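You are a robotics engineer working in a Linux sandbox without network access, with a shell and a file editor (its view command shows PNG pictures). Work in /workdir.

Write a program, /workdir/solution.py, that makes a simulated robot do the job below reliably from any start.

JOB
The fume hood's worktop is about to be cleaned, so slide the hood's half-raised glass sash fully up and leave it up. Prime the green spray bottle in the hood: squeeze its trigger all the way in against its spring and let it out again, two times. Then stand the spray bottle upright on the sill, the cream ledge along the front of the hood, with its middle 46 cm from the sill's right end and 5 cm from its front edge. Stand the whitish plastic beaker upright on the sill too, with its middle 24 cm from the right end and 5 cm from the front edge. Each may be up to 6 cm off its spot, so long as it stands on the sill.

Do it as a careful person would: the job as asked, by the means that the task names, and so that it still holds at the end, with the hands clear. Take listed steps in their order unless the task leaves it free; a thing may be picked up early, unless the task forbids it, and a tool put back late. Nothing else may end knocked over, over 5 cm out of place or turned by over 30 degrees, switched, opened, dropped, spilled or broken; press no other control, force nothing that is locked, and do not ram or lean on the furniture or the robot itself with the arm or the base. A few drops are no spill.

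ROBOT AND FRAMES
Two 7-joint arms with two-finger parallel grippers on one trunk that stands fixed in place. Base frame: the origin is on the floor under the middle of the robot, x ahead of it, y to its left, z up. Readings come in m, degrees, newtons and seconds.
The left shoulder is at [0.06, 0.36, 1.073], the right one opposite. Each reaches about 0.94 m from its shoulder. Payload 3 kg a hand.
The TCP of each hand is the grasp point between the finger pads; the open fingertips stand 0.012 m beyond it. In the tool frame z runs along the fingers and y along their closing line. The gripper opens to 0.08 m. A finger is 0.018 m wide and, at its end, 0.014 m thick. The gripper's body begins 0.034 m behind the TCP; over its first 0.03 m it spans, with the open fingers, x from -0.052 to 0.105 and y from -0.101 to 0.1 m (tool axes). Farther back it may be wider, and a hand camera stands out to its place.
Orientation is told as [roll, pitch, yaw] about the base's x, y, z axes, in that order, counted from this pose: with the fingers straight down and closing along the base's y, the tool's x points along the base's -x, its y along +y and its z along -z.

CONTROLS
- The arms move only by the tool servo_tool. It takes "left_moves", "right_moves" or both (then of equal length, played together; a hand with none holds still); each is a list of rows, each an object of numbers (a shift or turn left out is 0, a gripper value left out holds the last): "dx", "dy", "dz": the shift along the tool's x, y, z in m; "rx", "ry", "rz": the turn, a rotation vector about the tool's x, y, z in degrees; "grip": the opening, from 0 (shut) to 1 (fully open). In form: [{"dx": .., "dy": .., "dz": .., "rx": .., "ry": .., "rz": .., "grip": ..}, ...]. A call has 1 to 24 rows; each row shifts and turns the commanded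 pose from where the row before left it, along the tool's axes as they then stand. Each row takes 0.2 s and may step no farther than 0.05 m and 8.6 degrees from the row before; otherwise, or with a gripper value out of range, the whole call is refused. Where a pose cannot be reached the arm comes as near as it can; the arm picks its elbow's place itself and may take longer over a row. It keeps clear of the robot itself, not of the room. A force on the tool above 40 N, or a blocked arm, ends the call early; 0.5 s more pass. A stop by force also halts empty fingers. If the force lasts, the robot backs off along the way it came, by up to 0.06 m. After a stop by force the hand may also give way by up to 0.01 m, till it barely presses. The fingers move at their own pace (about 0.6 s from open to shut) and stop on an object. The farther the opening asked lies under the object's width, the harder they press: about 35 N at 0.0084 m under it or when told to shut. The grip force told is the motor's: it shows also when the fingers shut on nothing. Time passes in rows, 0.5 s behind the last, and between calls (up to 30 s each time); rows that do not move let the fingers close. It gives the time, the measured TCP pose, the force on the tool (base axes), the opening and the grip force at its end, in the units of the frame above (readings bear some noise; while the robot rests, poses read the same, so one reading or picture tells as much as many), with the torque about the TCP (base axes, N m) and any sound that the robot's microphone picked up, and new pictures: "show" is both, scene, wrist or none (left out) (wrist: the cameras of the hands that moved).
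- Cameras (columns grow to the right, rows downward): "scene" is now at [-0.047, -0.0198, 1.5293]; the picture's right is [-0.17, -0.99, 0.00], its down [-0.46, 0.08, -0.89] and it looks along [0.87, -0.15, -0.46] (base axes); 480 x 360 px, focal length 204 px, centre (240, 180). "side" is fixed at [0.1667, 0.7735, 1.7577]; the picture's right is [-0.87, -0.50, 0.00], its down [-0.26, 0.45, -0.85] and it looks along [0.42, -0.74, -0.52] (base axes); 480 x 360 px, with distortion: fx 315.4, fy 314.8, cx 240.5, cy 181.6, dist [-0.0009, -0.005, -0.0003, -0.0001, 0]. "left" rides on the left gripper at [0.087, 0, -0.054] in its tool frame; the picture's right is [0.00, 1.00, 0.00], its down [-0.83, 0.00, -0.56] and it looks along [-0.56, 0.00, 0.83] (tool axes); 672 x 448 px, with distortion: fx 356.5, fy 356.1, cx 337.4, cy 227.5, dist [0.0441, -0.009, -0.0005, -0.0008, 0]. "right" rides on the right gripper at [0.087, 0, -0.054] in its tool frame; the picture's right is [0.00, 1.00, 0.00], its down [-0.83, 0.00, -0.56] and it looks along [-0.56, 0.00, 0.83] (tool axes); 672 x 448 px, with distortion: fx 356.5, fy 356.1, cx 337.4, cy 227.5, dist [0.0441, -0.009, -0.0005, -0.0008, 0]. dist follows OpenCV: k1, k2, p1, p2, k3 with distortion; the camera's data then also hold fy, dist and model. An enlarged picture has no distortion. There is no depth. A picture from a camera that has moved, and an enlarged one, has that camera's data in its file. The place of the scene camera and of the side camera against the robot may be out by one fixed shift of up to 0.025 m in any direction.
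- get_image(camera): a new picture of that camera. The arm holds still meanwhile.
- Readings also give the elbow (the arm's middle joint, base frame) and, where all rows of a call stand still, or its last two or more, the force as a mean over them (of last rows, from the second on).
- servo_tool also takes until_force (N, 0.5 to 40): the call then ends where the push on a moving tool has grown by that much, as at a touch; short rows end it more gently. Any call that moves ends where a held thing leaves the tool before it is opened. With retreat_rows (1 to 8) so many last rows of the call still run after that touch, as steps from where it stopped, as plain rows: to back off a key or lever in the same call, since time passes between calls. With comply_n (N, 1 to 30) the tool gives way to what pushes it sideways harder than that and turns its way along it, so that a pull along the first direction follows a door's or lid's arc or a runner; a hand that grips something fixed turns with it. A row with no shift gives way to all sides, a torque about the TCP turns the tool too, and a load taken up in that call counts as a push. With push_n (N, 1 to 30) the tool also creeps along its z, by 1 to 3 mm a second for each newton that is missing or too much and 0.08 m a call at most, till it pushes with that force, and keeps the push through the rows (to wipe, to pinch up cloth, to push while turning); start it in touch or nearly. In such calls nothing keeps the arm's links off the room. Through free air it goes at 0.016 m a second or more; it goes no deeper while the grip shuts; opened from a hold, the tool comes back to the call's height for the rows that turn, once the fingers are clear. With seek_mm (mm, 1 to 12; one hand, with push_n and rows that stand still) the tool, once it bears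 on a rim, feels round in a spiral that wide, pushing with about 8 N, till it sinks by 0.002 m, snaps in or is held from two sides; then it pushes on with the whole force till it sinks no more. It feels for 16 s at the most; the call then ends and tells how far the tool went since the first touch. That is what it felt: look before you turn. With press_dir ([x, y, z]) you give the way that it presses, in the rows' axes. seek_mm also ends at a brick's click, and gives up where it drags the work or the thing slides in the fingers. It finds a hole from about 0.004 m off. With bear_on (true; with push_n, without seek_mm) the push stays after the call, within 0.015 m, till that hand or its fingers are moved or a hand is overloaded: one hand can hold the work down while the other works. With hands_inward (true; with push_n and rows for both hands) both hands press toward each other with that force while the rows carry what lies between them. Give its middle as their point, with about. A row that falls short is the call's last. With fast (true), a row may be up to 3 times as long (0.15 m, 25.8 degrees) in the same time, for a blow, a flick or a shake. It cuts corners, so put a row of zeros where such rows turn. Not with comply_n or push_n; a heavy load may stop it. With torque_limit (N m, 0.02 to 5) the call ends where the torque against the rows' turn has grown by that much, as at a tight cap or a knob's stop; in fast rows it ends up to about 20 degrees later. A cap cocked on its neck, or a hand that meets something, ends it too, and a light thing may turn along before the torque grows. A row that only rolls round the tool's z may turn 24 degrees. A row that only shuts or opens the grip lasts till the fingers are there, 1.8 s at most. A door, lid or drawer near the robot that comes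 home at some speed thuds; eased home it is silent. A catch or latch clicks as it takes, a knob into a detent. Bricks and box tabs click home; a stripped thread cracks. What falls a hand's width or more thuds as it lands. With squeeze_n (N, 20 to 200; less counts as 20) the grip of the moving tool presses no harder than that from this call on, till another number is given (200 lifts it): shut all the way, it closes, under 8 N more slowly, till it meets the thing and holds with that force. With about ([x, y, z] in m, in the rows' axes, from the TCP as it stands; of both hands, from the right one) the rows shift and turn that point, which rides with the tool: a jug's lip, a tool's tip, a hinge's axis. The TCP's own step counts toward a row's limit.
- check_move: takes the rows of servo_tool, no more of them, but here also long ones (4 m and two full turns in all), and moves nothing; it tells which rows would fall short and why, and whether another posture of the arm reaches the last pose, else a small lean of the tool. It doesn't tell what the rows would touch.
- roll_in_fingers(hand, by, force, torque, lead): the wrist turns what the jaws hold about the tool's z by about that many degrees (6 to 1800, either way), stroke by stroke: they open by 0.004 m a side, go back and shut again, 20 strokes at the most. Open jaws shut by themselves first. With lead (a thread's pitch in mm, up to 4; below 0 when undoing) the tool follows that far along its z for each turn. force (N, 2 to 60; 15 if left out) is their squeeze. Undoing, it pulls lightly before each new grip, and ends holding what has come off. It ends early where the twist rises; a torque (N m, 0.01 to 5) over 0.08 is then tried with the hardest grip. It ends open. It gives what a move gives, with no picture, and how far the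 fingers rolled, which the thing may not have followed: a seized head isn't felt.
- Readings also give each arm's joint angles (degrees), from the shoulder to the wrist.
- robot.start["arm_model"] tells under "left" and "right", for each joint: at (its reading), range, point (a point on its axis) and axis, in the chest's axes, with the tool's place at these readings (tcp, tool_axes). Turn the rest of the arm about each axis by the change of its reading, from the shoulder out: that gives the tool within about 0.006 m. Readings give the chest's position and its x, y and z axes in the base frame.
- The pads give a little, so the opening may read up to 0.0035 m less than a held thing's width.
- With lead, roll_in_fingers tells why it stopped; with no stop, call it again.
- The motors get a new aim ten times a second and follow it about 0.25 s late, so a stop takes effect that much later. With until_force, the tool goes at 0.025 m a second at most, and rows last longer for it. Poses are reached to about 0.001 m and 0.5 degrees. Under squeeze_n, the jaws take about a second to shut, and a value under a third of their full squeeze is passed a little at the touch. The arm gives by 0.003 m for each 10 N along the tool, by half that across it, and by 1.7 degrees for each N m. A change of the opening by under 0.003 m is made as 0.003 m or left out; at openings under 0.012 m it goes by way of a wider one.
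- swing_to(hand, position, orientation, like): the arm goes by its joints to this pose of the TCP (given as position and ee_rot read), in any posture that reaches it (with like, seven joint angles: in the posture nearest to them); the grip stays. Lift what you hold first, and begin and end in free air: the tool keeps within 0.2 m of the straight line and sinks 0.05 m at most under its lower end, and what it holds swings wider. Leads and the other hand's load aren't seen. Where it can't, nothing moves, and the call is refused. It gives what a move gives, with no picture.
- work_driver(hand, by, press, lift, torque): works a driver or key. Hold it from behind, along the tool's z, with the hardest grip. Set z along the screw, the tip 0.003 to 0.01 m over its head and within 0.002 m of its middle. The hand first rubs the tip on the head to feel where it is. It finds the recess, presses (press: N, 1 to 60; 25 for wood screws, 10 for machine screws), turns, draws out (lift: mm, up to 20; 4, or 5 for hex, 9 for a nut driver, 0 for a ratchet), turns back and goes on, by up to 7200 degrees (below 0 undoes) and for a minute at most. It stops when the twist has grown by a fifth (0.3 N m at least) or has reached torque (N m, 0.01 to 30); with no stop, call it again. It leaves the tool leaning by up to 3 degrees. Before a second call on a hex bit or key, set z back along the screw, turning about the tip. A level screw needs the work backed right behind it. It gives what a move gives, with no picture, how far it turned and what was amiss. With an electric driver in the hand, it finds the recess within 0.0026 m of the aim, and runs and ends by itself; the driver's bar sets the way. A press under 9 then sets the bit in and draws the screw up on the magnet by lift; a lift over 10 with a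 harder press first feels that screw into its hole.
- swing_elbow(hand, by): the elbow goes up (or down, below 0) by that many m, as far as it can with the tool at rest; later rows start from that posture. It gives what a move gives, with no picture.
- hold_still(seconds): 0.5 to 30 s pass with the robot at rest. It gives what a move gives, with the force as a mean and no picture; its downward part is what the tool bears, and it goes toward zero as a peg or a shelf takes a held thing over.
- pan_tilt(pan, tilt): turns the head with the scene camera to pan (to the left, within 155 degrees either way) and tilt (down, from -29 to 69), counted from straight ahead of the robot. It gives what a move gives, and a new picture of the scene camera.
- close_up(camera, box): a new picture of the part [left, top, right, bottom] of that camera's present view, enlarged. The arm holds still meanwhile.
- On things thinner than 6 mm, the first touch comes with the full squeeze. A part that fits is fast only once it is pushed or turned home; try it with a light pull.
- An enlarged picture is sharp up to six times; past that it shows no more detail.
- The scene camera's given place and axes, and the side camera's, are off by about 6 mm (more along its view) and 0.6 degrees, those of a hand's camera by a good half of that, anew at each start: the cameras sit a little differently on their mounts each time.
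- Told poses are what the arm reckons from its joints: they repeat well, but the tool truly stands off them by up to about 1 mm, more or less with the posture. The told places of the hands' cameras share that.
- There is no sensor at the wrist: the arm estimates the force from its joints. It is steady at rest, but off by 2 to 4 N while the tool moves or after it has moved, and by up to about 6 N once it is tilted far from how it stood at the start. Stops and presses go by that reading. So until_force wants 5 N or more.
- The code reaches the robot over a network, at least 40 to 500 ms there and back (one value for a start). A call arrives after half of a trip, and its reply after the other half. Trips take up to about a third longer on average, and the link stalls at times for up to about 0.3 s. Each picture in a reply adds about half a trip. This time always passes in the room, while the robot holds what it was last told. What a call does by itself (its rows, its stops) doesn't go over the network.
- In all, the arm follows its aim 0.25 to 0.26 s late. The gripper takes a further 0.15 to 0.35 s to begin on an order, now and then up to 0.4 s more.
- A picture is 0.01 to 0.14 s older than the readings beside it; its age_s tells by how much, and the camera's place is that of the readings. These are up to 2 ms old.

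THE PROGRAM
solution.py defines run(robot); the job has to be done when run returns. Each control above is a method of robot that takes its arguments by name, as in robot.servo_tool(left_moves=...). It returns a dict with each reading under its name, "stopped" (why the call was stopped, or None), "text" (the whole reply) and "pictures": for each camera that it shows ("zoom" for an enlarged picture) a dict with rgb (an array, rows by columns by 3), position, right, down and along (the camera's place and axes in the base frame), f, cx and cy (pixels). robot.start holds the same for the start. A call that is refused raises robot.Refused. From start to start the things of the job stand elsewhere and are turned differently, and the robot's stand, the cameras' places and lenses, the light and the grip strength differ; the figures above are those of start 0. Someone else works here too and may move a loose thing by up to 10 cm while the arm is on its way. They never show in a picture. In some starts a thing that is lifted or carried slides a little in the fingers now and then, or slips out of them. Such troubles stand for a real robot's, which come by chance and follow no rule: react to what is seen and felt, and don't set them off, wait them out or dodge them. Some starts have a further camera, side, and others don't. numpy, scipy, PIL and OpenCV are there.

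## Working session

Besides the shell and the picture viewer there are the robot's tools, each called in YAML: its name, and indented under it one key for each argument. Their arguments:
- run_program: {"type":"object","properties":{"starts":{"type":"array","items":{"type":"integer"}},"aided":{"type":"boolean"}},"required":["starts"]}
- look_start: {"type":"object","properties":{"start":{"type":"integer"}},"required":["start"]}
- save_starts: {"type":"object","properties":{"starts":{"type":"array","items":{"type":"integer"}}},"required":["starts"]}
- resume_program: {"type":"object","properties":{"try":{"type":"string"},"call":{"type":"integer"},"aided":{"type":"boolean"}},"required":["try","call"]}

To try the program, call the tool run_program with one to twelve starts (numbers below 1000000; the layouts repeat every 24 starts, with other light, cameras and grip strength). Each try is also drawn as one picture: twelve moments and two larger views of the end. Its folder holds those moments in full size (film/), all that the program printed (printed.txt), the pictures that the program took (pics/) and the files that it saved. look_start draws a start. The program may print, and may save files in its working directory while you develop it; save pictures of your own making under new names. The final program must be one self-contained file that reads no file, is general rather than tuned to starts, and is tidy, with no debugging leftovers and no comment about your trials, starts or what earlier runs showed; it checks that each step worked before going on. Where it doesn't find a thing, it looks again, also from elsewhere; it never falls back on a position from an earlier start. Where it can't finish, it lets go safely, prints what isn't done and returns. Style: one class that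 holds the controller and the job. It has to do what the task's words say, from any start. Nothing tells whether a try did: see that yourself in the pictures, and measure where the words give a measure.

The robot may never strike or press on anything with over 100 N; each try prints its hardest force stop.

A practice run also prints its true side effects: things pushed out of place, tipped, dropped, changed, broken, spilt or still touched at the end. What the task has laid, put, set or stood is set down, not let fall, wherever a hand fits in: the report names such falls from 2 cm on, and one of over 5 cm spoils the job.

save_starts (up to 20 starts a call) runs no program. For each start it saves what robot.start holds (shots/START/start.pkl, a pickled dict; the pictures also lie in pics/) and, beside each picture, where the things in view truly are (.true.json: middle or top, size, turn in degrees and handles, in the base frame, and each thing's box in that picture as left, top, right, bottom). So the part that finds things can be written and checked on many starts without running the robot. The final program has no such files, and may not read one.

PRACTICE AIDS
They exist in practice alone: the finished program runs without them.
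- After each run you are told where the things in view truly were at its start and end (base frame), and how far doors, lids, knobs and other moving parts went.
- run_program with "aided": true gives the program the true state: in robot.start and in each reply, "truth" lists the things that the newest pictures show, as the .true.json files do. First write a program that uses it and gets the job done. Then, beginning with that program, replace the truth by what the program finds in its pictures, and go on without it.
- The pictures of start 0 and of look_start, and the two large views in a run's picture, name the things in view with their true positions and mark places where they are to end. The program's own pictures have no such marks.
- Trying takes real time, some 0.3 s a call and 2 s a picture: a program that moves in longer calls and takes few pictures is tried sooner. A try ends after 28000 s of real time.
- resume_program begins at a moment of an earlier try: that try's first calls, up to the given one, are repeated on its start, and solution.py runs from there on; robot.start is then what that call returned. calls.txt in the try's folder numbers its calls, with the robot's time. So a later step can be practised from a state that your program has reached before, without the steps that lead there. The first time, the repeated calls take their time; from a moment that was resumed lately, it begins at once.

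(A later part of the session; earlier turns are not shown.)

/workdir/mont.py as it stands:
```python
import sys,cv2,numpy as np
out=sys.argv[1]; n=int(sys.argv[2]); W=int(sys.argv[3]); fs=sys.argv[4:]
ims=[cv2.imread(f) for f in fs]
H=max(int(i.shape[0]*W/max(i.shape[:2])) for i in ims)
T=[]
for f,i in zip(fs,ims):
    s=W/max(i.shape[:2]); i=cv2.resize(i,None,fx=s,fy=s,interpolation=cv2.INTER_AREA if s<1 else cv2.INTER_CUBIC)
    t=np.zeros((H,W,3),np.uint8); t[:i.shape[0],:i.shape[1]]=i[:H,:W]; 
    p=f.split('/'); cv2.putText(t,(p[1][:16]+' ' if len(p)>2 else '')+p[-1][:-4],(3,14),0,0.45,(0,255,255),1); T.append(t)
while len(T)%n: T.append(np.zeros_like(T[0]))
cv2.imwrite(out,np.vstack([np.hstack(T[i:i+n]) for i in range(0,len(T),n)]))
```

```bash
cd /workdir; cat src/2_ctl.py
```

```text
class HoodJob:
    """The robot's controller and the job it does at the fume hood."""

    def __init__(self, robot):
        self.robot = robot
        self.reading = dict(robot.start)
        self.hood = np.eye(4)          # the hood's frame in the base frame
        self.commanded = {}            # each tool's commanded pose in the base frame
        self.camera_shift = {}         # each hand camera's offset from its told place, in the tool's axes
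        self.sash_edge = None          # height of the sash's lower edge
        self.things = {}               # the bottle's and the beaker's last seen poses
        self.hand = "right"
        self.holding = None
        self.squeezes = 0
        for hand in ("left", "right"):
            self.commanded[hand] = self.measured(hand)

    # ------------------------------------------------------------------ readings

    def call(self, control, **arguments):
        reply = getattr(self.robot, control)(**arguments)
        self.reading.update(reply)
        return reply

    def measured(self, hand):
        """The measured tool pose in the base frame."""
        axes = turned("xyz", self.reading[hand + "_ee_rot"]) @ FINGERS_DOWN
        return pose(self.reading[hand + "_position"], axes)

    @property
    def tool(self):
        return np.linalg.inv(self.hood) @ self.measured(self.hand)

    @property
    def joints(self):
        return np.radians(self.reading[self.hand + "_joint angles"])

    @property
    def width(self):
        return self.reading[self.hand + "_width"]

    # ------------------------------------------------------------------ the arm's model

    def forward(self, joints):
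        """Tool poses, and points on the joints' axes with these axes, for rows of joint angles."""
        model = self.robot.start["arm_model"][self.hand]
        chest = np.linalg.inv(self.hood) @ pose(self.reading["chest position"], np.transpose(self.reading["chest axes"]))
        axes, place = np.tile(chest[:3, :3], (len(joints), 1, 1)), chest[:3, 3]
        points, directions = [], []
        for point, axis, change in zip(model["point"], model["axis"], (joints - np.radians(model["at"])).T):
            axis = axis / np.linalg.norm(axis)
            points.append(axes @ point + place)
            directions.append(axes @ axis)
            axes = axes @ Rotation.from_rotvec(np.outer(change, axis)).as_matrix()
            place = points[-1] - axes @ point
        tools = np.tile(np.eye(4), (len(joints), 1, 1))
        tools[:, :3, :3], tools[:, :3, 3] = axes @ np.transpose(model["tool_axes"]), axes @ model["tcp"] + place
        return tools, np.stack(points, 1), np.stack(directions, 1)

    def solve(self, targets, joints, rounds):
        """The joint angles for these poses by the least joint motion, and how far they fall short."""
        low, high = np.radians(self.robot.start["arm_model"][self.hand]["range"]).T
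        for step in range(rounds + 1):
            tools, points, directions = self.forward(joints)
            twist = Rotation.from_matrix(targets[:, :3, :3] @ tools[:, :3, :3].transpose(0, 2, 1)).as_rotvec()
            error = np.column_stack([targets[:, :3, 3] - tools[:, :3, 3], 0.3 * twist])
            if step == rounds:
                return joints, np.linalg.norm(error, axis=1)
            jacobian = np.concatenate([np.cross(directions, tools[:, None, :3, 3] - points), 0.3 * directions], 2)
            normal = jacobian.transpose(0, 2, 1) @ jacobian + 3e-4 * np.eye(6)
            change = (jacobian @ np.linalg.solve(normal, error[..., None]))[..., 0]
            change /= np.maximum(1, np.abs(change).max(1) / 0.3)[:, None]
            joints = np.clip(joints + change, low + 0.08, high - 0.08)

    def clearance(self, joints, avoid, loads=None):
        """The least gap from the arm to the hood and the things to avoid, and from its load to these."""
        tools, points, directions = self.forward(joints)
        elbow, wrist = points[:, 3], points[:, 4]
        ahead = directions[:, 4] * np.sign(np.sum(directions[:, 4] * (wrist - elbow), 1))[:, None]
        side = directions[:, 5] * (1 if self.hand == "right" else -1)
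        flange = tools[:, :3, 3] - 0.207 * tools[:, :3, 2]
        links = [(elbow, 0.11), (wrist - 0.3 * ahead, 0.06), (wrist - 0.22 * ahead, 0.06),
                 (wrist - 0.14 * ahead + 0.07 * side, 0.045), (wrist - 0.07 * ahead + 0.08 * side, 0.045),
                 (wrist + 0.06 * side, 0.055), (wrist, 0.055), (0.7 * wrist + 0.3 * flange - 0.04 * side, 0.055)]
        on_tool = np.tile(np.array(HAND_BALLS + FINGER_BALLS), (len(joints), 1, 1))
        if loads is not None:
            on_tool = np.concatenate([on_tool, loads], 1)
        centres = np.concatenate([np.stack([centre for centre, _ in links], 1),
                                  on_tool[..., :3] @ tools[:, :3, :3].transpose(0, 2, 1) + tools[:, None, :3, 3]], 1)
        radii = np.concatenate([[radius for _, radius in links], on_tool[0, :, 3]])
        sash = [] if "sash" not in avoid else [(HANDLE_X - 0.005, 0.08, 0, 1.02, self.sash_edge, 3)]
        boxes = np.array(FIXTURES + sash, np.float32)
        centres = centres.astype(np.float32)[:, :, None]
        outside = np.maximum(np.maximum(boxes[:, ::2] - centres, centres - boxes[:, 1::2]), 0)
        gaps = np.sqrt(np.einsum("nbki,nbki->nbk", outside, outside).min(2))
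        for name in set(avoid) & set(self.things):
            balls = placed_balls(self.things[name], BOTTLE_BALLS if name == "bottle" else BEAKER_BALLS).astype(np.float32)
            apart = centres - balls[:, :3]
            gaps = np.minimum(gaps, (np.sqrt(np.einsum("nbki,nbki->nbk", apart, apart)) - balls[:, 3]).min(2))
        return (gaps - radii).min(1)

    def rehearse(self, legs, joints=None):
        """The least clearance along each of many like paths, or -1 where the arm can't follow.

        Each leg is (the poses it ends at, the things to avoid, the balls of the load or None).
        """
        count = len(legs[0][0])
        joints = np.tile(self.joints if joints is None else joints, (count, 1))
        starts = self.forward(joints)[0]
        least = np.full(count, 1.0)
        for ends, avoid, loads in legs:
            ends = np.array(ends)
            shift = ends[:, :3, 3] - starts[:, :3, 3]
            twist = Rotation.from_matrix(starts[:, :3, :3].transpose(0, 2, 1) @ ends[:, :3, :3]).as_rotvec()
            steps = int(max(np.linalg.norm(shift, axis=1).max() / 0.03, np.linalg.norm(twist, axis=1).max() / 0.14)) + 1
            for part in np.arange(1, steps + 1) / steps:
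                live = np.flatnonzero(least > -0.01)
                if not len(live):
                    return least
                targets = starts[live].copy()
                targets[:, :3, 3] += part * shift[live]
                targets[:, :3, :3] = targets[:, :3, :3] @ Rotation.from_rotvec(part * twist[live]).as_matrix()
                joints[live], short = self.solve(targets, joints[live], 3)
                gaps = self.clearance(joints[live], avoid, None if loads is None else np.array(loads)[live])
                least[live] = np.minimum(least[live], np.where(short < 0.001, gaps, -1))
            starts = ends
        return least

    @staticmethod
    def pick_best(costs, clearances):
        """The index of the cheapest choice, a tight one costing more; None if none is clear."""
        total = np.array(costs, float) + 20 * np.maximum(0, 1 - clearances / GOOD_CLEARANCE) ** 2
        total[clearances < MIN_CLEARANCE] = np.inf
        return int(total.argmin()) if np.isfinite(total).any() else None

    # ------------------------------------------------------------------ moving

    def move(self, *targets, step=0.035, turn=7.0, opening=None, **options):
        """Move the tool through these poses in straight lines; gives why it stopped, or None."""
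        rows, here = [], self.commanded[self.hand]
        for target in targets:
            target = self.hood @ target
            distance, angle = gap_between(here, target)
            count = int(max(distance / step, angle / turn)) + 1
            twist = Rotation.from_matrix(here[:3, :3].T @ target[:3, :3]).as_rotvec(degrees=True) / count
            axes = here[:3, :3]
            for _ in range(count):
                shift = axes.T @ (target[:3, 3] - here[:3, 3]) / count
                rows.append(dict(zip(("dx", "dy", "dz", "rx", "ry", "rz"), map(float, (*shift, *twist)))))
                axes = axes @ Rotation.from_rotvec(twist, degrees=True).as_matrix()
            here = target
        if opening is not None:
            rows[0]["grip"] = opening / FULL_OPENING
        for first in range(0, len(rows), 24):
            stopped = self.call("servo_tool", **{self.hand + "_moves": rows[first:first + 24]}, **options)["stopped"]
            if stopped:
                self.commanded[self.hand] = self.measured(self.hand)
                return stopped
        self.commanded[self.hand] = here
        return None

    def reach(self, *targets, **options):
        """Move through free air and make sure that the tool arrives."""
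        stopped = self.move(*targets, **options)
        distance, angle = gap_between(self.tool, targets[-1])
        if not stopped and (distance > 0.003 or angle > 1.5):
            self.commanded[self.hand] = self.measured(self.hand)
            stopped = self.move(targets[-1])
            distance, angle = gap_between(self.tool, targets[-1])
        if stopped or distance > 0.005 or angle > 2.5:
            raise RuntimeError(f"the {self.hand} hand did not get where it should: {stopped or 'it fell short'}")

    def grip(self, opening, **options):
        """Drive the jaws to an opening; gives the width that they come to."""
        if self.call("servo_tool", **{self.hand + "_moves": [{"grip": opening / FULL_OPENING}]}, **options)["stopped"]:
            self.commanded[self.hand] = self.measured(self.hand)
        return self.width

    def swing(self, target, roll=0):
        """Take the working posture at a pose in front of the hood."""
        seed = LEVEL_POSTURE + [heading_of(self.hood) * (1 if self.hand == "right" else -1), 0, 0, 0, 0, 0, roll]
        joints, short = self.solve(target[None], np.radians(seed)[None], 40)
        if short[0] > 0.001 or self.clearance(joints, ["sash"])[0] < GOOD_CLEARANCE:
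            return False
        goal = self.hood @ target
        with warnings.catch_warnings():
            warnings.simplefilter("ignore")     # level fingers are at these angles' gimbal lock
            angles = Rotation.from_matrix(goal[:3, :3] @ FINGERS_DOWN).as_euler("xyz", degrees=True)
        try:
            self.call("swing_to", hand=self.hand, position=goal[:3, 3].tolist(), orientation=angles.tolist(),
                      like=np.degrees(joints[0]).tolist())
        except self.robot.Refused:
            return False
        self.commanded[self.hand] = self.measured(self.hand)
        return gap_between(self.tool, target)[0] < 0.01

    def choose(self, costs, legs, detours=True):
        """Pick one of many like paths; gives its index and the poses to pass on the way to its start."""
        here = self.tool
        ways = [[], [backed(here, 0.06)], [aimed((-0.04, 0.27, 1.2), -15, 15)], [aimed((-0.02, 0.3, 1.27), -5, 40)]]
        for way in ways if detours else ways[:1]:
            lead = [([via] * len(costs), legs[0][1], None) for via in way]
            best = self.pick_best(costs, self.rehearse(lead + legs))
            if best is not None:
                return best, way
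        return None, None

    def park(self, hand):
        """Move an idle hand aside, before its own shoulder."""
        working, self.hand = self.hand, hand
        side = 1 if hand == "left" else -1
        self.move(np.linalg.inv(self.hood) @ pose((0.27, 0.42 * side, 1.5), FINGERS_DOWN), step=0.045)
        self.hand = working
```

```bash
cd /workdir; cat src/3_stub.py src/4_job.py
```

```text
    # ---- dev stubs
    def tru(self, name):
        t = self.robot.truth_db[name]
        if name == "hood sill":
            yaw = t["yaw"] + 90
            o = np.array(t["top"]) - turned("z", yaw) @ [0.059, 0.41, 0]
            return pose((o[0], o[1], 0), turned("z", yaw))
        if name == "hood sash":
            return apply(np.linalg.inv(self.hood), t["handles"][0])
        if name == "bench cleaner bottle":
            c = np.array(t["centre"]) + turned("z", t["yaw"]) @ [0.0085, 0, 0]
            return np.linalg.inv(self.hood) @ pose((c[0], c[1], t["foot_top_z"][0]), turned("z", t["yaw"] + 180))
        c = t["centre"]
        return np.linalg.inv(self.hood) @ pose((c[0], c[1], t["foot_top_z"][0]), np.eye(3))

    def snap(self, tag):
        p = self.call("get_image", camera=self.hand)["pictures"][self.hand]
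        self.robot.log(tag, p, self)

    def find_hood(self):
        self.hood = self.tru("hood sill")

    def find_handle(self):
        h = self.tru("hood sash")
        self.sash_edge = h[2] - RAIL_HEIGHT / 2
        return h

    def sash_is_at(self, top):
        self.snap("sash")
        return True

    def glance(self, name):
        self.snap("glance " + name)
        self.things["bottle"], self.things["beaker"] = self.tru("bench cleaner bottle"), self.tru("plastic beaker")
        return self.things[name]

    def find(self, name):
        first = name not in self.things
        self.things["bottle"], self.things["beaker"] = self.tru("bench cleaner bottle"), self.tru("plastic beaker")
        if first:
            self.view(np.array([0.14, 0.2, 1.0]), -5, 45, 0.36)
            self.snap("find1")
            self.view(np.array([0.14, 0.2, 1.0]), -35, 35, 0.33)
        elif name == "beaker":
            self.view(self.things[name][:3, 3] + [0, 0, 0.08], 10, 50, 0.3)
        self.snap("find " + name)
        self.things["bottle"], self.things["beaker"] = self.tru("bench cleaner bottle"), self.tru("plastic beaker")
        return self.things[name]

    def view(self, target, heading, elevation, distance):
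        """Point the hand's camera at a place, from as near to the wished side as the arm can."""
        costs, tools = [], []
        for turn, rise, farther in itertools.product((0, -12, 12, -24), (0, 10, 20, -10), (0, -0.05, 0.05)):
            ray = aimed(target, heading + turn, elevation + rise)[:3, 2]
            tool = aimed(target - (distance + farther) * ray, heading + turn, elevation + rise - CAMERA_DIP + 6)
            tools.append(shifted(tool, -tool[:3, :3] @ CAMERA_PLACE))
            costs.append(abs(turn) + abs(rise) + 150 * abs(farther))
        best, detour = self.choose(costs, [(tools, ["sash", "bottle", "beaker"], None)])
        if best is not None:
            self.reach(*detour, tools[best], step=0.045, turn=8, opening=FULL_OPENING)
        return best is not None

    # ------------------------------------------------------------------ the sash

    def raise_sash(self):
        """Pull the sash up by its right handle until it meets its stop, and see that it stays there."""
        for _ in range(3):
            handle = self.find_handle()
            hold = aimed(handle + [0.001, 0, 0], 0, 0, 90)
            if not any(self.swing(backed(hold, back), roll=90) for back in (0.11, 0.08, 0.06)):
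                raise RuntimeError("the sash's handle is out of reach")
            self.grip(0.045)
            self.move(backed(hold, 0.025))
            self.move(hold, until_force=10)
            if 0.003 < self.grip(0) < 0.015:
                top = self.pull_up()
            else:
                top = None
            self.grip(0.045)
            self.reach(backed(self.tool, 0.07))
            if top is not None:
                self.sash_edge = top - RAIL_HEIGHT / 2
                if self.sash_is_at(top):
                    return
        raise RuntimeError("the sash did not go up or did not stay up")

    def pull_up(self):
        """Raise the held handle until it stops twice at the same height; gives that height, or None."""
        start = self.tool
        self.move(shifted(start, [0, 0, 0.012]), step=0.006)
        last = -1.0
        for _ in range(10):
            height = self.tool[2, 3]
            stopped = self.move(shifted(start, [0, 0, height - start[2, 3] + 0.1]), step=0.005, until_force=14)
            height = self.tool[2, 3]
            if not 0.003 < self.width < 0.015:
                return None
            if stopped and abs(height - last) < 0.003:
                return height
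            last = height if stopped else -1.0
        return None

    # ------------------------------------------------------------------ taking and setting down

    def grips_on(self, name, kind):
        """The ways to grip a thing as it stands: (cost, tool pose) for each."""
        thing, grips = self.things[name], []
        nozzle = heading_of(thing)
        if kind == "neck":          # level, under the trigger, which must not point at the palm
            for heading in range(-70, 41, 5):
                off = abs(wrap(nozzle - heading - 180))
                if off >= 45:
                    grips.append((max(0, 55 - off) / 2, backed(aimed(apply(thing, (0, 0, NECK_GRIP)), heading, 0), 0.004)))
        elif kind == "head":        # steeply, on the flat sides, with the nozzle toward the robot
            for off in (0, -8, -16, -24, 8):
                heading = wrap(nozzle - 180 + off)
                if abs(heading) < 80:
                    grips.append((8 + abs(off), aimed(apply(thing, (0.008, 0, HEAD_GRIP)), heading, 60)))
        elif kind == "trigger":     # one pad on the trigger and the other behind the collar
            middle = apply(thing, ((TRIGGER_OUT - COLLAR_RADIUS) / 2, 0, TRIGGER_GRIP))
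            for side, off in itertools.product((90, -90), range(-12, 13, 3)):
                heading = wrap(nozzle + side + off)
                if abs(heading) < 80:
                    grips.append((abs(off), backed(aimed(middle, heading, 3), 0.002)))
        else:                       # round the beaker, below its rim
            for heading, pitch in itertools.product(range(-40, 61, 10), (15, 30, 45, 60)):
                middle = apply(thing, (0, 0, BEAKER_GRIP + 0.008 * pitch / 45))
                grips.append((abs(pitch - 30) / 5, backed(aimed(middle, heading, pitch), 0.006)))
        return grips

    def plan(self, name, choices):
        """Pick the best of these choices for a thing that the arm can do with room to spare.

        A choice is (cost, kind of grip, tool pose at the grip, the thing's poses on its way).
        """
        if not choices:
            return None
        thing = self.things[name]
        everything = ["sash", "bottle", "beaker"]
        others = [other for other in everything if other != name]
        holds = [hold for _, _, hold, _ in choices]
        legs = [([backed(hold, 0.1) for hold in holds], everything, None), (holds, others, None)]
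        in_hand = [np.linalg.inv(hold) @ thing for hold in holds]
        loads = [placed_balls(frame, BOTTLE_BALLS if name == "bottle" else BEAKER_BALLS) for frame in in_hand]
        stages = len(choices[0][3])
        for stage in range(stages):
            tools = [way[stage] @ np.linalg.inv(frame) for (_, _, _, way), frame in zip(choices, in_hand)]
            legs.append((tools, others, loads if 0 < stage < stages - 1 else None))
        legs.append(([backed(tool, 0.08) for tool in legs[-1][0]], others, None))
        best, detour = self.choose([cost for cost, _, _, _ in choices], legs)
        if best is None:
            return None
        _, kind, hold, way = choices[best]
        return SimpleNamespace(name=name, kind=kind, detour=detour, hold=hold,
                               way=[stage @ np.linalg.inv(in_hand[best]) for stage in way])

    def close_in(self, plan, opening):
        """Bring the open jaws round the thing, after a last look; False if it is not as planned."""
        planned = self.things[plan.name]
        self.reach(*plan.detour, backed(plan.hold, 0.1), opening=opening)
        seen = self.glance(plan.name)
        if seen is None:
            return False
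        level = plan.hold[2, 3] - planned[2, 3]
        shift = apply(seen, (0, 0, level)) - apply(planned, (0, 0, level))
        if np.linalg.norm(shift) > 0.008 or (plan.name == "bottle" and abs(wrap(heading_of(seen) - heading_of(planned))) > 6):
            return False
        plan.hold = shifted(plan.hold, shift * [1, 1, 0])
        self.reach(backed(plan.hold, 0.07), backed(plan.hold, 0.02), step=0.02)
        if self.move(plan.hold, step=0.005, until_force=8):
            self.withdraw()
            return False
        return True

    def withdraw(self):
        here = np.linalg.inv(self.hood) @ self.commanded[self.hand]
        self.reach(backed(here, 0.015), backed(here, 0.08), step=0.018)

    def carry(self, plan):
        """Take a thing, carry it along its way and set it down; False if it wasn't brought there."""
        opening, (least, most), squeeze = {"neck": (0.06, (0.02, 0.042), 200), "head": (0.06, (0.015, 0.036), 200),
                                           "wall": (0.08, (0.045, 0.068), 20)}[plan.kind]
        if not self.close_in(plan, opening):
            return False
        arrived = least < self.grip(0, squeeze_n=squeeze) < most
        if arrived:
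            self.holding = plan.name
            *way, rest = plan.way
            way[0] = shifted(plan.hold, [0, 0, way[0][2, 3] - plan.hold[2, 3]])
            arrived = not self.move(*way, step=0.015, turn=4) and self.width > least
            if arrived:
                self.set_down(rest)
        self.release(opening)
        return arrived

    def set_down(self, rest):
        """Lower the held thing until it bears."""
        return self.move(shifted(rest, [0, 0, -0.005]), step=0.002, until_force=6)

    def release(self, opening):
        self.grip(opening)
        self.holding = None
        self.withdraw()

    @staticmethod
    def moved_to(thing, hold, spot, floor, heading):
        """The thing's pose when the hand that holds it has turned to a heading and put it on a spot."""
        turn = heading - np.degrees(np.arctan2(hold[1, 2], hold[0, 2]))
        return pose((*spot, floor), turned("z", turn) @ thing[:3, :3])

    # ------------------------------------------------------------------ the bottle

    def prime_bottle(self):
        """Turn the bottle on the worktop until the jaws can span its trigger, then squeeze that."""
        turns = 0
        for _ in range(10):
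            bottle = self.find("bottle")
            plan = None
            if lean_of(bottle) < 3:
                plan = self.plan("bottle", [(cost, "trigger", hold, []) for cost, hold in self.grips_on("bottle", "trigger")])
            if plan is None:
                self.turn_bottle(TURNING_SPOTS[turns // 2 % len(TURNING_SPOTS)])
                turns += 1
            elif self.close_in(plan, FULL_OPENING):
                self.squeeze_trigger(plan.hold)
                self.withdraw()
                if self.squeezes >= SQUEEZES:
                    return
        raise RuntimeError(f"the trigger was squeezed only {self.squeezes} times")

    def turn_bottle(self, spot):
        """Lift the bottle a little and turn it toward lying across the way that the hand comes in."""
        bottle, choices = self.things["bottle"], []
        for kind, headings in (("neck", range(-55, 1, 5)), ("head", range(-85, 11, 5))):
            for (cost, hold), heading in itertools.product(self.grips_on("bottle", kind), headings):
                rest = self.moved_to(bottle, hold, spot, WORKTOP, heading)
                nozzle = heading_of(rest) if kind == "neck" else heading + 180
                left_to_turn = abs(wrap(2 * (nozzle - 65))) / 2
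                lift = [0, 0, max(bottle[2, 3], WORKTOP) + 0.012]
                way = [shifted(stage, lift - stage[:3, 3] * [0, 0, 1]) for stage in (bottle, rest)] + [rest]
                choices.append((cost + max(left_to_turn, 10) + left_to_turn / 10, kind, hold, way))
        plan = self.plan("bottle", choices)
        if plan is None:
            raise RuntimeError("the bottle can't be gripped where it stands")
        self.carry(plan)

    def squeeze_trigger(self, hold):
        """Squeeze the trigger home and let it out, with the pad behind the collar keeping its place."""
        toward_nozzle = hold[:3, 1] * np.sign(hold[:3, 1] @ self.things["bottle"][:3, 0])
        home = shifted(hold, -toward_nozzle * (TRIGGER_OUT - TRIGGER_IN) / 2)
        free, pressed = COLLAR_RADIUS + TRIGGER_OUT, COLLAR_RADIUS + TRIGGER_IN
        while self.squeezes < SQUEEZES:
            self.grip(free + 0.006, squeeze_n=200)
            self.move(home, step=0.0035, opening=0)
            width = self.grip(0)
            self.move(hold, step=0.0035, opening=FULL_OPENING)
            if self.grip(FULL_OPENING) < free + 0.005 or abs(width - pressed) > 0.004:
                return
            self.squeezes += 1

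    # ------------------------------------------------------------------ the sill

    def stand_on_sill(self, name, spot):
        """Bring a thing to its spot on the sill, until it is seen to stand there."""
        for _ in range(6):
            thing = self.find(name)
            if self.stands_on(thing, spot):
                return
            plan = self.plan_to_sill(name, spot)
            if plan is None:
                raise RuntimeError(f"there is no clear way to bring the {name} to its spot")
            self.carry(plan)
        raise RuntimeError(f"the {name} does not stand on its spot")

    @staticmethod
    def stands_on(thing, spot):
        return (np.linalg.norm(thing[:2, 3] - spot) < SPOT_TOLERANCE and abs(thing[2, 3] - SILL) < 0.008
                and abs(thing[0, 3] - SILL_DEPTH / 2) < 0.02 and lean_of(thing) < 6)

    def plan_to_sill(self, name, spot):
        """Plan a low way along the sill, or failing that one over whatever stands in it."""
        thing, kind = self.things[name], "neck" if name == "bottle" else "wall"
        for height, lane, slack in ((0.02, 0.04, 0), (0.02, 0.03, -0.02), (0.02, 0.03, 0.02), (0.11, 0.04, 0)):
            choices = []
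            for (cost, hold), heading in itertools.product(self.grips_on(name, kind), range(-30, 51, 10)):
                rest = self.moved_to(thing, hold, (spot[0] - 0.003, spot[1] + slack), SILL, heading)
                lifted = shifted(thing, [0, 0, SILL + height - thing[2, 3]])
                swing = Rotation.from_matrix(rest[:3, :3] @ thing[:3, :3].T)
                out = pose((lane, thing[1, 3] + 0.15 * (rest[1, 3] - thing[1, 3]), SILL + height),
                           Rotation.from_rotvec(swing.as_rotvec() / 2).as_matrix() @ thing[:3, :3])
                along = pose((lane, rest[1, 3], SILL + height), rest[:3, :3])
                across = abs(wrap(2 * (heading_of(rest) - 90))) / 4 if name == "bottle" else 0
                choices.append((cost + across + np.degrees(swing.magnitude()) / 10, kind, hold,
                                [lifted, out, along, shifted(rest, [0, 0, 0.016]), rest]))
            plan = self.plan(name, choices)
            if plan is not None:
                return plan
        return None

    # ------------------------------------------------------------------ the whole job

    def run(self):
        steps = [("raising the sash", self.raise_sash),
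                 ("priming the spray bottle", self.prime_bottle),
                 ("standing the spray bottle on the sill", lambda: self.stand_on_sill("bottle", BOTTLE_SPOT)),
                 ("standing the beaker on the sill", lambda: self.stand_on_sill("beaker", BEAKER_SPOT))]
        try:
            self.find_hood()
            self.park("left")
            while steps:
                steps[0][1]()
                steps.pop(0)
            print("The job is done.")
        except (RuntimeError, self.robot.Refused) as trouble:
            print(f"Stopped because {trouble}. Not done: {', '.join(name for name, _ in steps)}.")


def run(robot):
    HoodJob(robot).run()
```

```bash
cd /workdir; cat mock.py; cat base.py; cat kin.py; cat ortho.py
```

```text
"kinematic stand-in for the robot: tests the planning logic only"
import sys,pickle,time,numpy as np,importlib.util
from base import Arm,rpy2R,R2rpy,rz,Rot
from kin import truth,hood_of
def load(parts):
    src=''.join(open('src/'+p).read() for p in parts); m={}; exec(compile(src,'sol','exec'),m); return m
def T(p,R):
    t=np.eye(4);t[:3,:3]=R;t[:3,3]=p;return t
class Mock:
    class Refused(Exception): pass
    def __init__(s,n,bottle=None,beaker=None,verbose=False):
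        s.start=pickle.load(open(f'shots/{n}/start.pkl','rb')); s.truth_db=truth(n); s.v=verbose
        s.O,s.yaw=hood_of(s.truth_db); s.H=T(s.O,rz(s.yaw)); s.Hi=np.linalg.inv(s.H)
        s.arm={h:Arm(s.start['arm_model'][h],np.array(s.start['chest position'])) for h in('left','right')}
        s.q={h:np.radians(s.start[h+'_joint angles']) for h in s.arm}; s.cmd={h:T(*s.arm[h].fk(s.q[h])[:2]) for h in s.arm}
        s.w={h:.08 for h in s.arm}; s.t=0; s.held=None; s.ev=[]
        b=s.truth_db['bench cleaner bottle']; c=np.array(b['centre'])+rz(b['yaw'])@[.0085,0,0]; k=s.truth_db['plastic beaker']['centre']
        s.obj={'bottle':T([c[0],c[1],.896],rz(b['yaw']+180)),'beaker':T([k[0],k[1],.896],np.eye(3))}
        if bottle is not None: s.obj['bottle']=s.H@T([*bottle[:2],.918 if bottle[0]<.09 else .896],rz(bottle[2]))
        if beaker is not None: s.obj['beaker']=s.H@T([*beaker,.918 if beaker[0]<.09 else .896],np.eye(3))
        s.handle=np.array(s.truth_db['hood sash']['handles'][0]); s.sync()
    def sync(s):
        B=s.obj['bottle']; y=np.degrees(np.arctan2(B[1,0],B[0,0]))-180
        s.truth_db['bench cleaner bottle']=dict(centre=B[:3,3]+B[:3,0]*.0085,yaw=y,foot_top_z=[B[2,3]])
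        s.truth_db['plastic beaker']=dict(centre=s.obj['beaker'][:3,3],foot_top_z=[s.obj['beaker'][2,3]]); s.truth_db['hood sash']=dict(handles=[s.handle])
    def log(s,*a): pass
    def reply(s,stopped=None):
        s.sync(); o={'stopped':stopped,'t':s.t,'pictures':{'left':None,'right':None}}
        for h in s.arm:
            p,R,_,_=s.arm[h].fk(s.q[h]); o.update({h+'_position':p,h+'_ee_rot':R2rpy(R),h+'_joint angles':np.degrees(s.q[h]),h+'_width':s.w[h],h+'_ft_force':[0,0,0]})
        return o
    def get_image(s,camera): s.t+=.2; return s.reply()
    def hold_still(s,seconds): s.t+=seconds; return s.reply()
    def swing_to(s,hand,position,orientation,like):
        s.cmd[hand]=T(position,rpy2R(orientation)); s.q[hand],e=s.arm[hand].ik(np.array(position),rpy2R(orientation),np.radians(like)); s.t+=3.5
        s.ev.append(f'swing{hand[0]}'); return s.reply()
    def desc(s,h):
        t=s.Hi@s.cmd[h]; return f"h{np.degrees(np.arctan2(t[1,2],t[0,2])):.0f}p{np.degrees(-np.arcsin(t[2,2])):.0f}"
    def setgrip(s,h,w):
        p=s.cmd[h][:3,3]
        if w>0:
            if s.held and s.held[0]!='trig':
                if s.held[0]!='sash':
                    o=s.Hi@s.obj[s.held[0]]; s.ev[-1]+=f">{s.desc(h)} n{np.degrees(np.arctan2(o[1,0],o[0,0]))%360:.0f}"+(f"@{o[0,3]:.3f},{o[1,3]:.3f}" if o[0,3]<.09 else '')
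                    s.obj[s.held[0]][2,3]=.918 if o[0,3]<.09 else .896
            s.held=None; s.w[h]=w; return
        if s.held: return
        s.w[h]=0
        if np.linalg.norm(p-s.handle)<.01: s.held=('sash',); s.w[h]=.007
        for n,o in s.obj.items():
            l=(np.linalg.inv(o)@s.cmd[h])[:3,3]
            if np.hypot(l[0],l[1])<.02:
                kind='wall' if n=='beaker' else 'neck' if l[2]<.15 else 'trig' if l[2]<.18 else 'head'
                s.w[h]={'wall':.06,'neck':.032,'trig':.0505,'head':.025}[kind]
                if kind=='head':
                    z=s.cmd[h][:3,2]; o[:3,:3]=rz(np.degrees(np.arctan2(z[1],z[0]))+180)
                s.held=('trig',) if kind=='trig' else (n,np.linalg.inv(s.cmd[h])@o); s.ev.append(f"{kind}{'L' if h=='left' else ''} {s.desc(h)}")
    def servo_tool(s,left_moves=None,right_moves=None,until_force=None,**k):
        h='left' if left_moves else 'right'; rows=left_moves or right_moves; assert len(rows)<=24; s.t+=.7
        for r in rows:
            d=np.array([r.get(a,0) for a in('dx','dy','dz')]); w=np.array([r.get(a,0) for a in('rx','ry','rz')])
            assert np.linalg.norm(d)<=.05 and np.linalg.norm(w)<=8.6
            s.t+=max(.2,np.linalg.norm(d)/.025 if until_force else 0)
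            if 'grip' in r: s.setgrip(h,r['grip']*.08); s.t+=.5*(len(rows)==1)
            new=s.cmd[h]@T(d,Rot.from_rotvec(w,degrees=True).as_matrix())
            if s.held and s.held[0]=='sash':
                if new[2,3]>1.467: return s.reply('force')
                s.handle[2]=new[2,3]
            elif s.held and s.held[0]!='trig':
                o=new@s.held[1]
                if o[2,3]<(.918 if (s.Hi@o)[0,3]<.09 else .896)-.002: return s.reply('force')
                s.obj[s.held[0]]=o
            s.cmd[h]=new; s.q[h],e=s.arm[h].ik(new[:3,3],new[:3,:3],s.q[h],10,0.03)
        if s.v: print('   ',h,(s.Hi@s.cmd[h])[:3,3].round(3),s.desc(h),np.degrees(s.q[h]).round())
        return s.reply()
if __name__=='__main__':
    m=load(['0_head.py','2_ctl.py','3_stub.py','4_job.py'])
    for n in (map(int,sys.argv[1:]) if sys.argv[1:] else range(24)):
        r=Mock(n,verbose=len(sys.argv)==2); t=time.process_time(); print(n,end=' '); m['run'](r); print(f'    sim {r.t:.0f}s cpu {time.process_time()-t:.1f}s',' | '.join(r.ev))
import numpy as np, cv2, pickle, json, time
from scipy.spatial.transform import Rotation as Rot, Slerp
import warnings; warnings.filterwarnings('ignore')
R0=np.diag([-1.,1,-1])
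def rpy2R(r): return Rot.from_euler('xyz',r,degrees=True).as_matrix()@R0
def R2rpy(R): return Rot.from_matrix(R@R0).as_euler('xyz',degrees=True)
def rz(a): return Rot.from_euler('z',a,degrees=True).as_matrix()
def aim(yaw,pitch,roll=0):
    "fingers point at heading yaw, pitch down; camera on top at roll 0"
    y,p=np.radians([yaw,pitch])
    z=np.array([np.cos(y)*np.cos(p),np.sin(y)*np.cos(p),-np.sin(p)])
    x=np.array([np.cos(y)*np.sin(p),np.sin(y)*np.sin(p),np.cos(p)])
    return np.column_stack([x,np.cross(z,x),z])@rz(roll)
def rotm(a,t):
    K=np.array([[0,-a[2],a[1]],[a[2],0,-a[0]],[-a[1],a[0],0]])
    return np.eye(3)+np.sin(t)*K+(1-np.cos(t))*K@K
class Arm:
    def __init__(s,m,chest):
        s.at=np.radians(m['at']); s.rng=np.radians(m['range']); s.pt=np.array(m['point'])+chest
        s.ax=np.array(m['axis']); s.ax/=np.linalg.norm(s.ax,axis=1)[:,None]
        s.tcp=np.array(m['tcp'])+chest; s.R=Rot.from_matrix(np.array(m['tool_axes']).T).as_matrix()
    def fk(s,q):
        R=np.eye(3);t=np.zeros(3);P=[];A=[]
        for i in range(7):
            P.append(R@s.pt[i]+t);A.append(R@s.ax[i])
            Ri=rotm(s.ax[i],q[i]-s.at[i]); t=t+R@(s.pt[i]-Ri@s.pt[i]); R=R@Ri
        return R@s.tcp+t,R@s.R,np.array(P),np.array(A)
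    def ik(s,p,R,q,it=60,margin=0.05):
        q=np.array(q,float)
        for _ in range(it):
            p1,R1,P,A=s.fk(q)
            e=np.r_[p-p1,0.3*Rot.from_matrix(R@R1.T).as_rotvec()]
            if np.linalg.norm(e)<2e-4: break
            J=np.vstack([np.cross(A,p1-P).T,0.3*A.T])
            dq=J.T@np.linalg.solve(J@J.T+1e-4*np.eye(6),e)
            dq*=min(1,0.3/np.abs(dq).max())
            q=np.clip(q+dq,s.rng[:,0]+margin,s.rng[:,1]-margin)
        return q,np.linalg.norm(e)
def proj(c,P):
    P=np.atleast_2d(P)-c['position']
    x,y,z=P@c['right'],P@c['down'],P@c['along']; x=x/z;y=y/z
    if 'dist' in c and c['dist'] is not None:
        k1,k2,p1,p2,k3=c['dist']; r=x*x+y*y; g=1+k1*r+k2*r*r+k3*r**3
        x,y=x*g+2*p1*x*y+p2*(r+2*x*x),y*g+p1*(r+2*y*y)+2*p2*x*y
    return np.c_[c['cx']+c['f']*x,c['cy']+c.get('fy',c['f'])*y]
def rays(c,uv):
    uv=np.atleast_2d(uv).astype(float)
    K=np.array([[c['f'],0,c['cx']],[0,c.get('fy',c['f']),c['cy']],[0,0,1]])
    n=cv2.undistortPoints(uv[:,None],K,np.array(c.get('dist',np.zeros(5)),float))[:,0]
    d=n[:,:1]*np.array(c['right'])+n[:,1:]*np.array(c['down'])+np.array(c['along'])
    return d/np.linalg.norm(d,axis=1)[:,None]
def load(f):
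    c=json.load(open(f[:-4]+'.json')); c={k:(np.array(v) if isinstance(v,list) else v) for k,v in c.items()}
    c['rgb']=cv2.imread(f)[:,:,::-1].copy(); return c
class Ctl:
    def __init__(s,robot): s.r=robot; s.last=robot.start; s.truth={}; s.note(robot.start)
    def note(s,o):
        s.last={**s.last,**o}
        t=o.get('truth')
        if t:
            for k in (t['things'] if isinstance(t,dict) and 'things' in t else t): s.truth[k['name']]=k
        return o
    def pose(s,h): return np.array(s.last[h+'_position']),rpy2R(s.last[h+'_ee_rot'])
    def rows(s,h,way,step=0.04,turn=7,grip=None):
        p,R=s.pose(h); rows=[]
        for p1,R1 in way:
            if R1 is None: R1=R
            rv=Rot.from_matrix(R.T@R1).as_rotvec(degrees=True)
            n=int(max(1,np.ceil(np.linalg.norm(p1-p)/step),np.ceil(np.linalg.norm(rv)/turn)))
            for i in range(n):
                d=R.T@(p1-p)/n; r=rv/n
                rows.append(dict(zip(('dx','dy','dz','rx','ry','rz'),map(float,np.r_[d,r]))))
                R=R@Rot.from_rotvec(r,degrees=True).as_matrix()
            p=np.array(p1)
        if grip is not None: rows[0]['grip']=grip
        return rows
    def move(s,h,p,R=None,step=0.04,turn=7,grip=None,**kw):
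        rows=s.rows(h,[(np.array(p,float),R)],step,turn,grip)
        for i in range(0,len(rows),24):
            o=s.note(s.r.servo_tool(**{h+'_moves':rows[i:i+24]},**kw))
            if o['stopped']: break
        s.show(h,'move',o,p); return o
    def show(s,h,w,o,p=None):
        print(w,h,'t',o['t'],'p',o[h+'_position'],'err',None if p is None else np.round((np.array(o[h+'_position'])-p)*1000,1),'F',o[h+'_ft_force'],'w',o[h+'_width'],o[h+'_gripper_force'],'q',o[h+'_joint angles'],o['stopped'])
    def swing(s,h,p,R,like=None):
        kw={} if like is None else {'like':[float(x) for x in like]}
        o=s.note(s.r.swing_to(hand=h,position=[float(x) for x in p],orientation=[float(x) for x in R2rpy(R)],**kw)); s.show(h,'swing',o,p); return o
    def grip(s,h,g,**kw):
        o=s.note(s.r.servo_tool(**{h+'_moves':[{'grip':g}]},**kw)); s.show(h,'grip',o); return o
    def pic(s,c): return s.note(s.r.get_image(camera=c))['pictures'][c]
    def zoom(s,c,box): return s.note(s.r.close_up(camera=c,box=[int(b) for b in box]))['pictures']['zoom']
    def zoom_at(s,c,pic,P,half):
        u=proj(pic,P)[0]; d=np.linalg.norm(P-pic['position']); r=half*pic['f']/d; H,W=pic['rgb'].shape[:2]
        return s.zoom(c,[max(0,u[0]-r),max(0,u[1]-r),min(W,u[0]+r),min(H,u[1]+r)])
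class HC(Ctl):
    def __init__(s,robot):
        super().__init__(robot); si=s.truth['hood sill']; s.yaw=si['yaw']+90; s.T=rz(s.yaw)
        s.O=np.array(si['top'])-s.T@[0.059,0.41,0]; s.O[2]=0
    def W(s,p): return s.O+s.T@np.array(p,float)
    def hp(s,h='right'): return s.T.T@(s.pose(h)[0]-s.O)
    def go(s,p,R,h='right',**k): return s.move(h,s.W(p),s.T@R,**k)
    def bottle(s):
        s.pic('side'); b=s.truth['bench cleaner bottle']; c=np.array(b['centre'])+rz(b['yaw'])@[0.0085,0,0]
        r=s.T.T@(c-s.O),(b['yaw']+180-s.yaw)%360
        print('  bottle',r[0].round(4),r[1],'tilt',b['tilt'],b['foot_top_z'],'trigger',s.truth.get('bench cleaner bottle trigger',{}).get('now')); return r
    def beaker(s):
        s.pic('side'); b=s.truth['plastic beaker']; r=s.T.T@(np.array(b['centre'])-s.O); print('  beaker',r.round(4),b['tilt'],b['foot_top_z']); return r
    def sash(s):
        s.move('left',[0.28,0.42,1.5])
        s.swing('right',s.W([-0.14,0.185,1.267]),s.T@aim(0,0,90),like=[20+s.yaw,0,10,120,-130,35,40])
        s.go([-0.02,0.185,1.267],aim(0,0,90),grip=0.5)
        s.go([0.011,0.185,1.267],aim(0,0,90),until_force=8)
        s.grip('right',0)
        s.go([0.011,0.185,1.42],aim(0,0,90),step=0.02)
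        for i in range(8):
            o=s.go([0.011,0.185,1.42+0.04*(i+1)],aim(0,0,90),step=0.01,until_force=12)
            if o['stopped']: print(o['text']); break
        s.grip('right',0.5)
        s.go(s.hp()-[0.12,0,0],aim(0,0,90))
        s.go([-0.1,0.2,1.15],aim(-15,0))
import numpy as np, pickle, json, glob
from scipy.spatial.transform import Rotation as Rot
from base import aim, rz
def truth(s):
    th={}
    for f in glob.glob(f'shots/{s}/pics/*.true.json'):
        for t in json.load(open(f))['things']: th[t['name']]=t
    return th
def hood_of(th):
    si=th['hood sill']; yaw=si['yaw']+90
    O=np.array(si['top'])-rz(yaw)@[0.059,0.41,0]; O[2]=0
    return O,yaw
def bottle_of(th):
    O,yaw=hood_of(th); b=th['bench cleaner bottle']
    c=np.array(b['centre'])+rz(b['yaw'])@[0.0085,0,0]
    return rz(-yaw)@(c-O), (b['yaw']+180-yaw)%360
class BArm:
    def __init__(s,d,h,O,yaw):
        m=d['arm_model'][h]; T=rz(-yaw); ch=np.array(d['chest position'])-O; s.side=1 if h=='right' else -1
        s.at=np.radians(m['at']); s.rng=np.radians(m['range']); s.pt=(np.array(m['point'])+ch)@T.T
        s.ax=np.array(m['axis'])@T.T; s.ax/=np.linalg.norm(s.ax,axis=1)[:,None]
        s.tcp=T@(np.array(m['tcp'])+ch); s.R=T@Rot.from_matrix(np.array(m['tool_axes']).T).as_matrix()
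    def fk(s,q):
        N=len(q); R=np.tile(np.eye(3),(N,1,1)); t=np.zeros((N,3)); P=[];A=[]
        for i in range(7):
            P.append(R@s.pt[i]+t);A.append(R@s.ax[i])
            R=R@Rot.from_rotvec(np.outer(q[:,i]-s.at[i],s.ax[i])).as_matrix(); t=P[-1]-R@s.pt[i]
        return R@s.tcp+t,R@s.R,np.stack(P,1),np.stack(A,1)
    def ik(s,p,R,q,it=4):
        for k in range(it+1):
            p1,R1,P,A=s.fk(q)
            e=np.c_[p-p1,0.3*Rot.from_matrix(R@R1.transpose(0,2,1)).as_rotvec()]
            if k==it: break
            J=np.concatenate([np.cross(A,p1[:,None]-P),0.3*A],2)
            dq=(J@np.linalg.solve(J.transpose(0,2,1)@J+1e-4*np.eye(6),e[...,None]))[...,0]
            dq*=np.minimum(1,0.3/(1e-9+np.abs(dq).max(1)))[:,None]
            q=np.clip(q+dq,s.rng[:,0]+0.07,s.rng[:,1]-0.07)
        return q,np.linalg.norm(e,axis=1)
    def balls(s,q):
        p,R,P,A=s.fk(q); W=P[:,4]; f=A[:,4]*np.sign(np.sum(A[:,4]*(W-P[:,3]),1))[:,None]; k=A[:,5]*s.side; J=p-0.207*R[:,:,2]
        C=[P[:,3]+.05*A[:,3],P[:,3]-.05*A[:,3],W-.3*f,W-.22*f,W-.14*f+.07*k,W-.07*f+.08*k,W+.06*k,W,.7*W+.3*J-.04*k]
        r=[.065,.065,.06,.06,.045,.045,.055,.055,.055]
        C=np.concatenate([np.stack(C,1),p[:,None]+HAND[:,:3]@R.transpose(0,2,1)],1)
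        return C,np.r_[r,HAND[:,3]]
HAND=np.array([(0,0,-.23,.05),(0,0,-.19,.05),(0,0,-.14,.046),(0,.08,-.13,.025),(0,-.08,-.13,.025),(.087,0,-.06,.024),(-.036,0,-.055,.02),(-.036,0,-.072,.02)]
  +[(x,y,-.045,.01) for x in(-.011,.011) for y in np.linspace(-.092,.092,9)]+[(0,y,-.085,.029) for y in np.linspace(-.072,.072,5)])
BOX=np.array([(-.016,1,-1,.004,0,3),(-.06,1,-1,-.13,0,3),(-.065,0,-.097,-.04,1.148,1.206),(-.045,0,-.11,-.05,.9,.99),(0,.09,0,1.02,0,.926),(0,1,0,1,0,.9),
  (.163,.35,.208,.39,0,1.0),(.15,.3,.3,.38,0,1.04),(.36,1,0,.25,0,1.2),(.095,.163,.285,.352,0,.996),(.11,1,.52,1,0,1.06),(.01,.08,0,1,1.42,3)])
def clear(C,r,BOX=BOX):
    lo=BOX[:,::2];hi=BOX[:,1::2]
    d=np.maximum(lo-C[:,:,None],C[:,:,None]-hi)
    D=np.linalg.norm(np.maximum(d,0),axis=3)+np.minimum(d.max(3),0)-r[:,None]
    return D.reshape(len(C),-1).min(1),D.reshape(len(C),-1).argmin(1)
from base import *
def plane(c,O,eu,ev,W,H,res):
    g=np.stack(np.meshgrid(np.arange(W),np.arange(H)),-1).reshape(-1,2)*res
    P=O+g[:,:1]*np.array(eu)+g[:,1:]*np.array(ev)
    uv=proj(c,P).reshape(H,W,2).astype(np.float32)
    uv[((P-c['position'])@c['along']).reshape(H,W)<0.02]=-5
    return cv2.remap(c['rgb'][:,:,::-1].copy(),uv[...,0]-0.5*0,uv[...,1],cv2.INTER_LINEAR)
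def grid(im,u0,du,v0,dv,step,res):
    H,W=im.shape[:2]; im=im.copy(); o=im.copy()
    for k in range(-200,200):
        x=(k*step-u0)/du/res
        if 0<=x<W: cv2.line(o,(int(round(x)),0),(int(round(x)),H),(255,255,0),1); cv2.putText(im,f'{k*step*100:g}',(int(x)+2,12),0,.4,(0,0,255),1)
        y=(k*step-v0)/dv/res
        if 0<=y<H: cv2.line(o,(0,int(round(y))),(W,int(round(y))),(255,255,0),1); cv2.putText(im,f'{k*step*100:g}',(2,int(y)-2),0,.4,(0,0,255),1)
    return cv2.addWeighted(im,.75,o,.25,0)
def top(c,O,z,yaw=0,v=(0.7,-0.1),u=(0.35,-0.08),res=0.0006):
    R=rz(yaw); W=int((v[0]-v[1])/res);H=int((u[0]-u[1])/res)
    im=plane(c,np.array([O[0],O[1],z])+R@[u[0],v[0],0],R@[0,-1,0],R@[-1,0,0],W,H,res)
    return grid(im,v[0],-1,u[0],-1,0.05,res)
if __name__=='__main__':
    d='runs/003_start10/pics/'
    cv2.imwrite('tmp/a.png',np.vstack([top(load(d+'002_right.png'),(0.655,-0.31),0.918),top(load(d+'007_right.png'),(0.655,-0.31),0.896)]))
    out=[]
    for f in ('003_zoom','004_zoom','008_zoom','009_zoom','018_zoom'):
        c=load(d+f+'.png'); res=0.0003; R=rz(-92)
        im=plane(c,np.array([0.832,-0.19,0.896])+R@[-0.06,0,0.24],R@[1,0,0],[0,0,-1],400,830,res); out.append(grid(im,-0.06,1,0.24,-1,0.01,res))
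    cv2.imwrite('tmp/b.png',np.hstack(out))
```

View /workdir/start0/pics/000_scene.png

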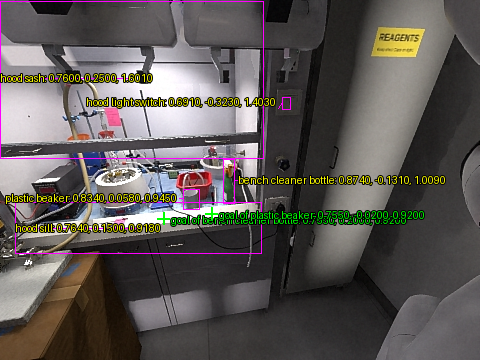

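```bash
cd /workdir; ls runs/006_start0 runs/006_start0/pics runs/003_start10/pics; python3 mont.py tmp/m.png 2 672 runs/003_start10/pics/007_right.png runs/003_start10/pics/012_right.png runs/006_start0/pics/025_right.png runs/006_start0/pics/041_right.png; cat shots/0/pics/000_scene.true.json | head -c 5000
```

```text
runs/003_start10/pics:
000_left.json
000_left.png
000_right.json
000_right.png
000_scene.json
000_scene.png
000_side.json
000_side.png
002_right.json
002_right.png
003_zoom.json
003_zoom.png
004_zoom.json
004_zoom.png
007_right.json
007_right.png
008_zoom.json
008_zoom.png
009_zoom.json
009_zoom.png
010_zoom.json
010_zoom.png
012_right.json
012_right.png
013_zoom.json
013_zoom.png
014_zoom.json
014_zoom.png
016_right.json
016_right.png
018_zoom.json
018_zoom.png
019_scene.json
019_scene.png
020_zoom.json
020_zoom.png

runs/006_start0:
calls.txt
film
film.png
pics
printed.txt
solution.py

runs/006_start0/pics:
000_left.json
000_left.png
000_right.json
000_right.png
000_scene.json
000_scene.png
000_side.json
000_side.png
015_side.json
015_side.png
018_right.json
018_right.png
021_right.json
021_right.png
022_side.json
022_side.png
025_right.json
025_right.png
026_side.json
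026_side.png
029_side.json
029_side.png
032_side.json
032_side.png
034_side.json
034_side.png
036_side.json
036_side.png
038_side.json
038_side.png
041_right.json
041_right.png
044_right.json
044_right.png
045_side.json
045_side.png
047_side.json
047_side.png
050_side.json
050_side.png
052_side.json
052_side.png
054_side.json
054_side.png
056_side.json
056_side.png
059_side.json
059_side.png
060_right.json
060_right.png
062_side.json
062_side.png
064_side.json
064_side.png
066_side.json
066_side.png
069_side.json
069_side.png
{"time_s": 0.0, "things": [{"name": "hood sash", "centre": [0.76, 0.25, 1.601], "handles": [[0.719, -0.076, 1.267], [0.719, 0.575, 1.267]], "moves": "slides", "axis": [0.0, 0.0, 1.0], "now": 0.24, "shut_open": [0.0, 0.4], "box": [0, 1, 263, 158]}, {"name": "bench cleaner bottle", "centre": [0.874, -0.131, 1.009], "size": [0.099, 0.052, 0.225], "yaw": 9.0, "tilt": 0, "foot_top_z": [0.896, 1.121], "box": [223, 159, 234, 203]}, {"name": "bench cleaner bottle trigger", "centre": [0.843, -0.135, 1.077], "handles": [[0.837, -0.136, 1.071]], "moves": "turns", "axis": [0.16, -0.99, 0.0], "pivot": [0.847, -0.135, 1.099], "now": -0.0, "shut_open": [0.0, 20.0]}, {"name": "hood sill", "top": [0.764, 0.15, 0.918], "size": [0.6, 0.06], "yaw": -90.0, "box": [15, 202, 261, 253]}, {"name": "plastic beaker", "centre": [0.834, 0.058, 0.945], "size": [0.068, 0.065, 0.094], "yaw": -90.0, "tilt": 3, "foot_top_z": [0.896, 0.994], "box": [183, 189, 199, 209]}, {"name": "hood light switch", "centre": [0.691, -0.323, 1.403], "handles": [[0.688, -0.323, 1.403]], "moves": "turns", "axis": [0.0, -1.0, 0.0], "pivot": [0.691, -0.323, 1.403], "now": 8.0, "shut_open": [-8.0, 8.0], "box": [282, 97, 290, 109]}]}
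```

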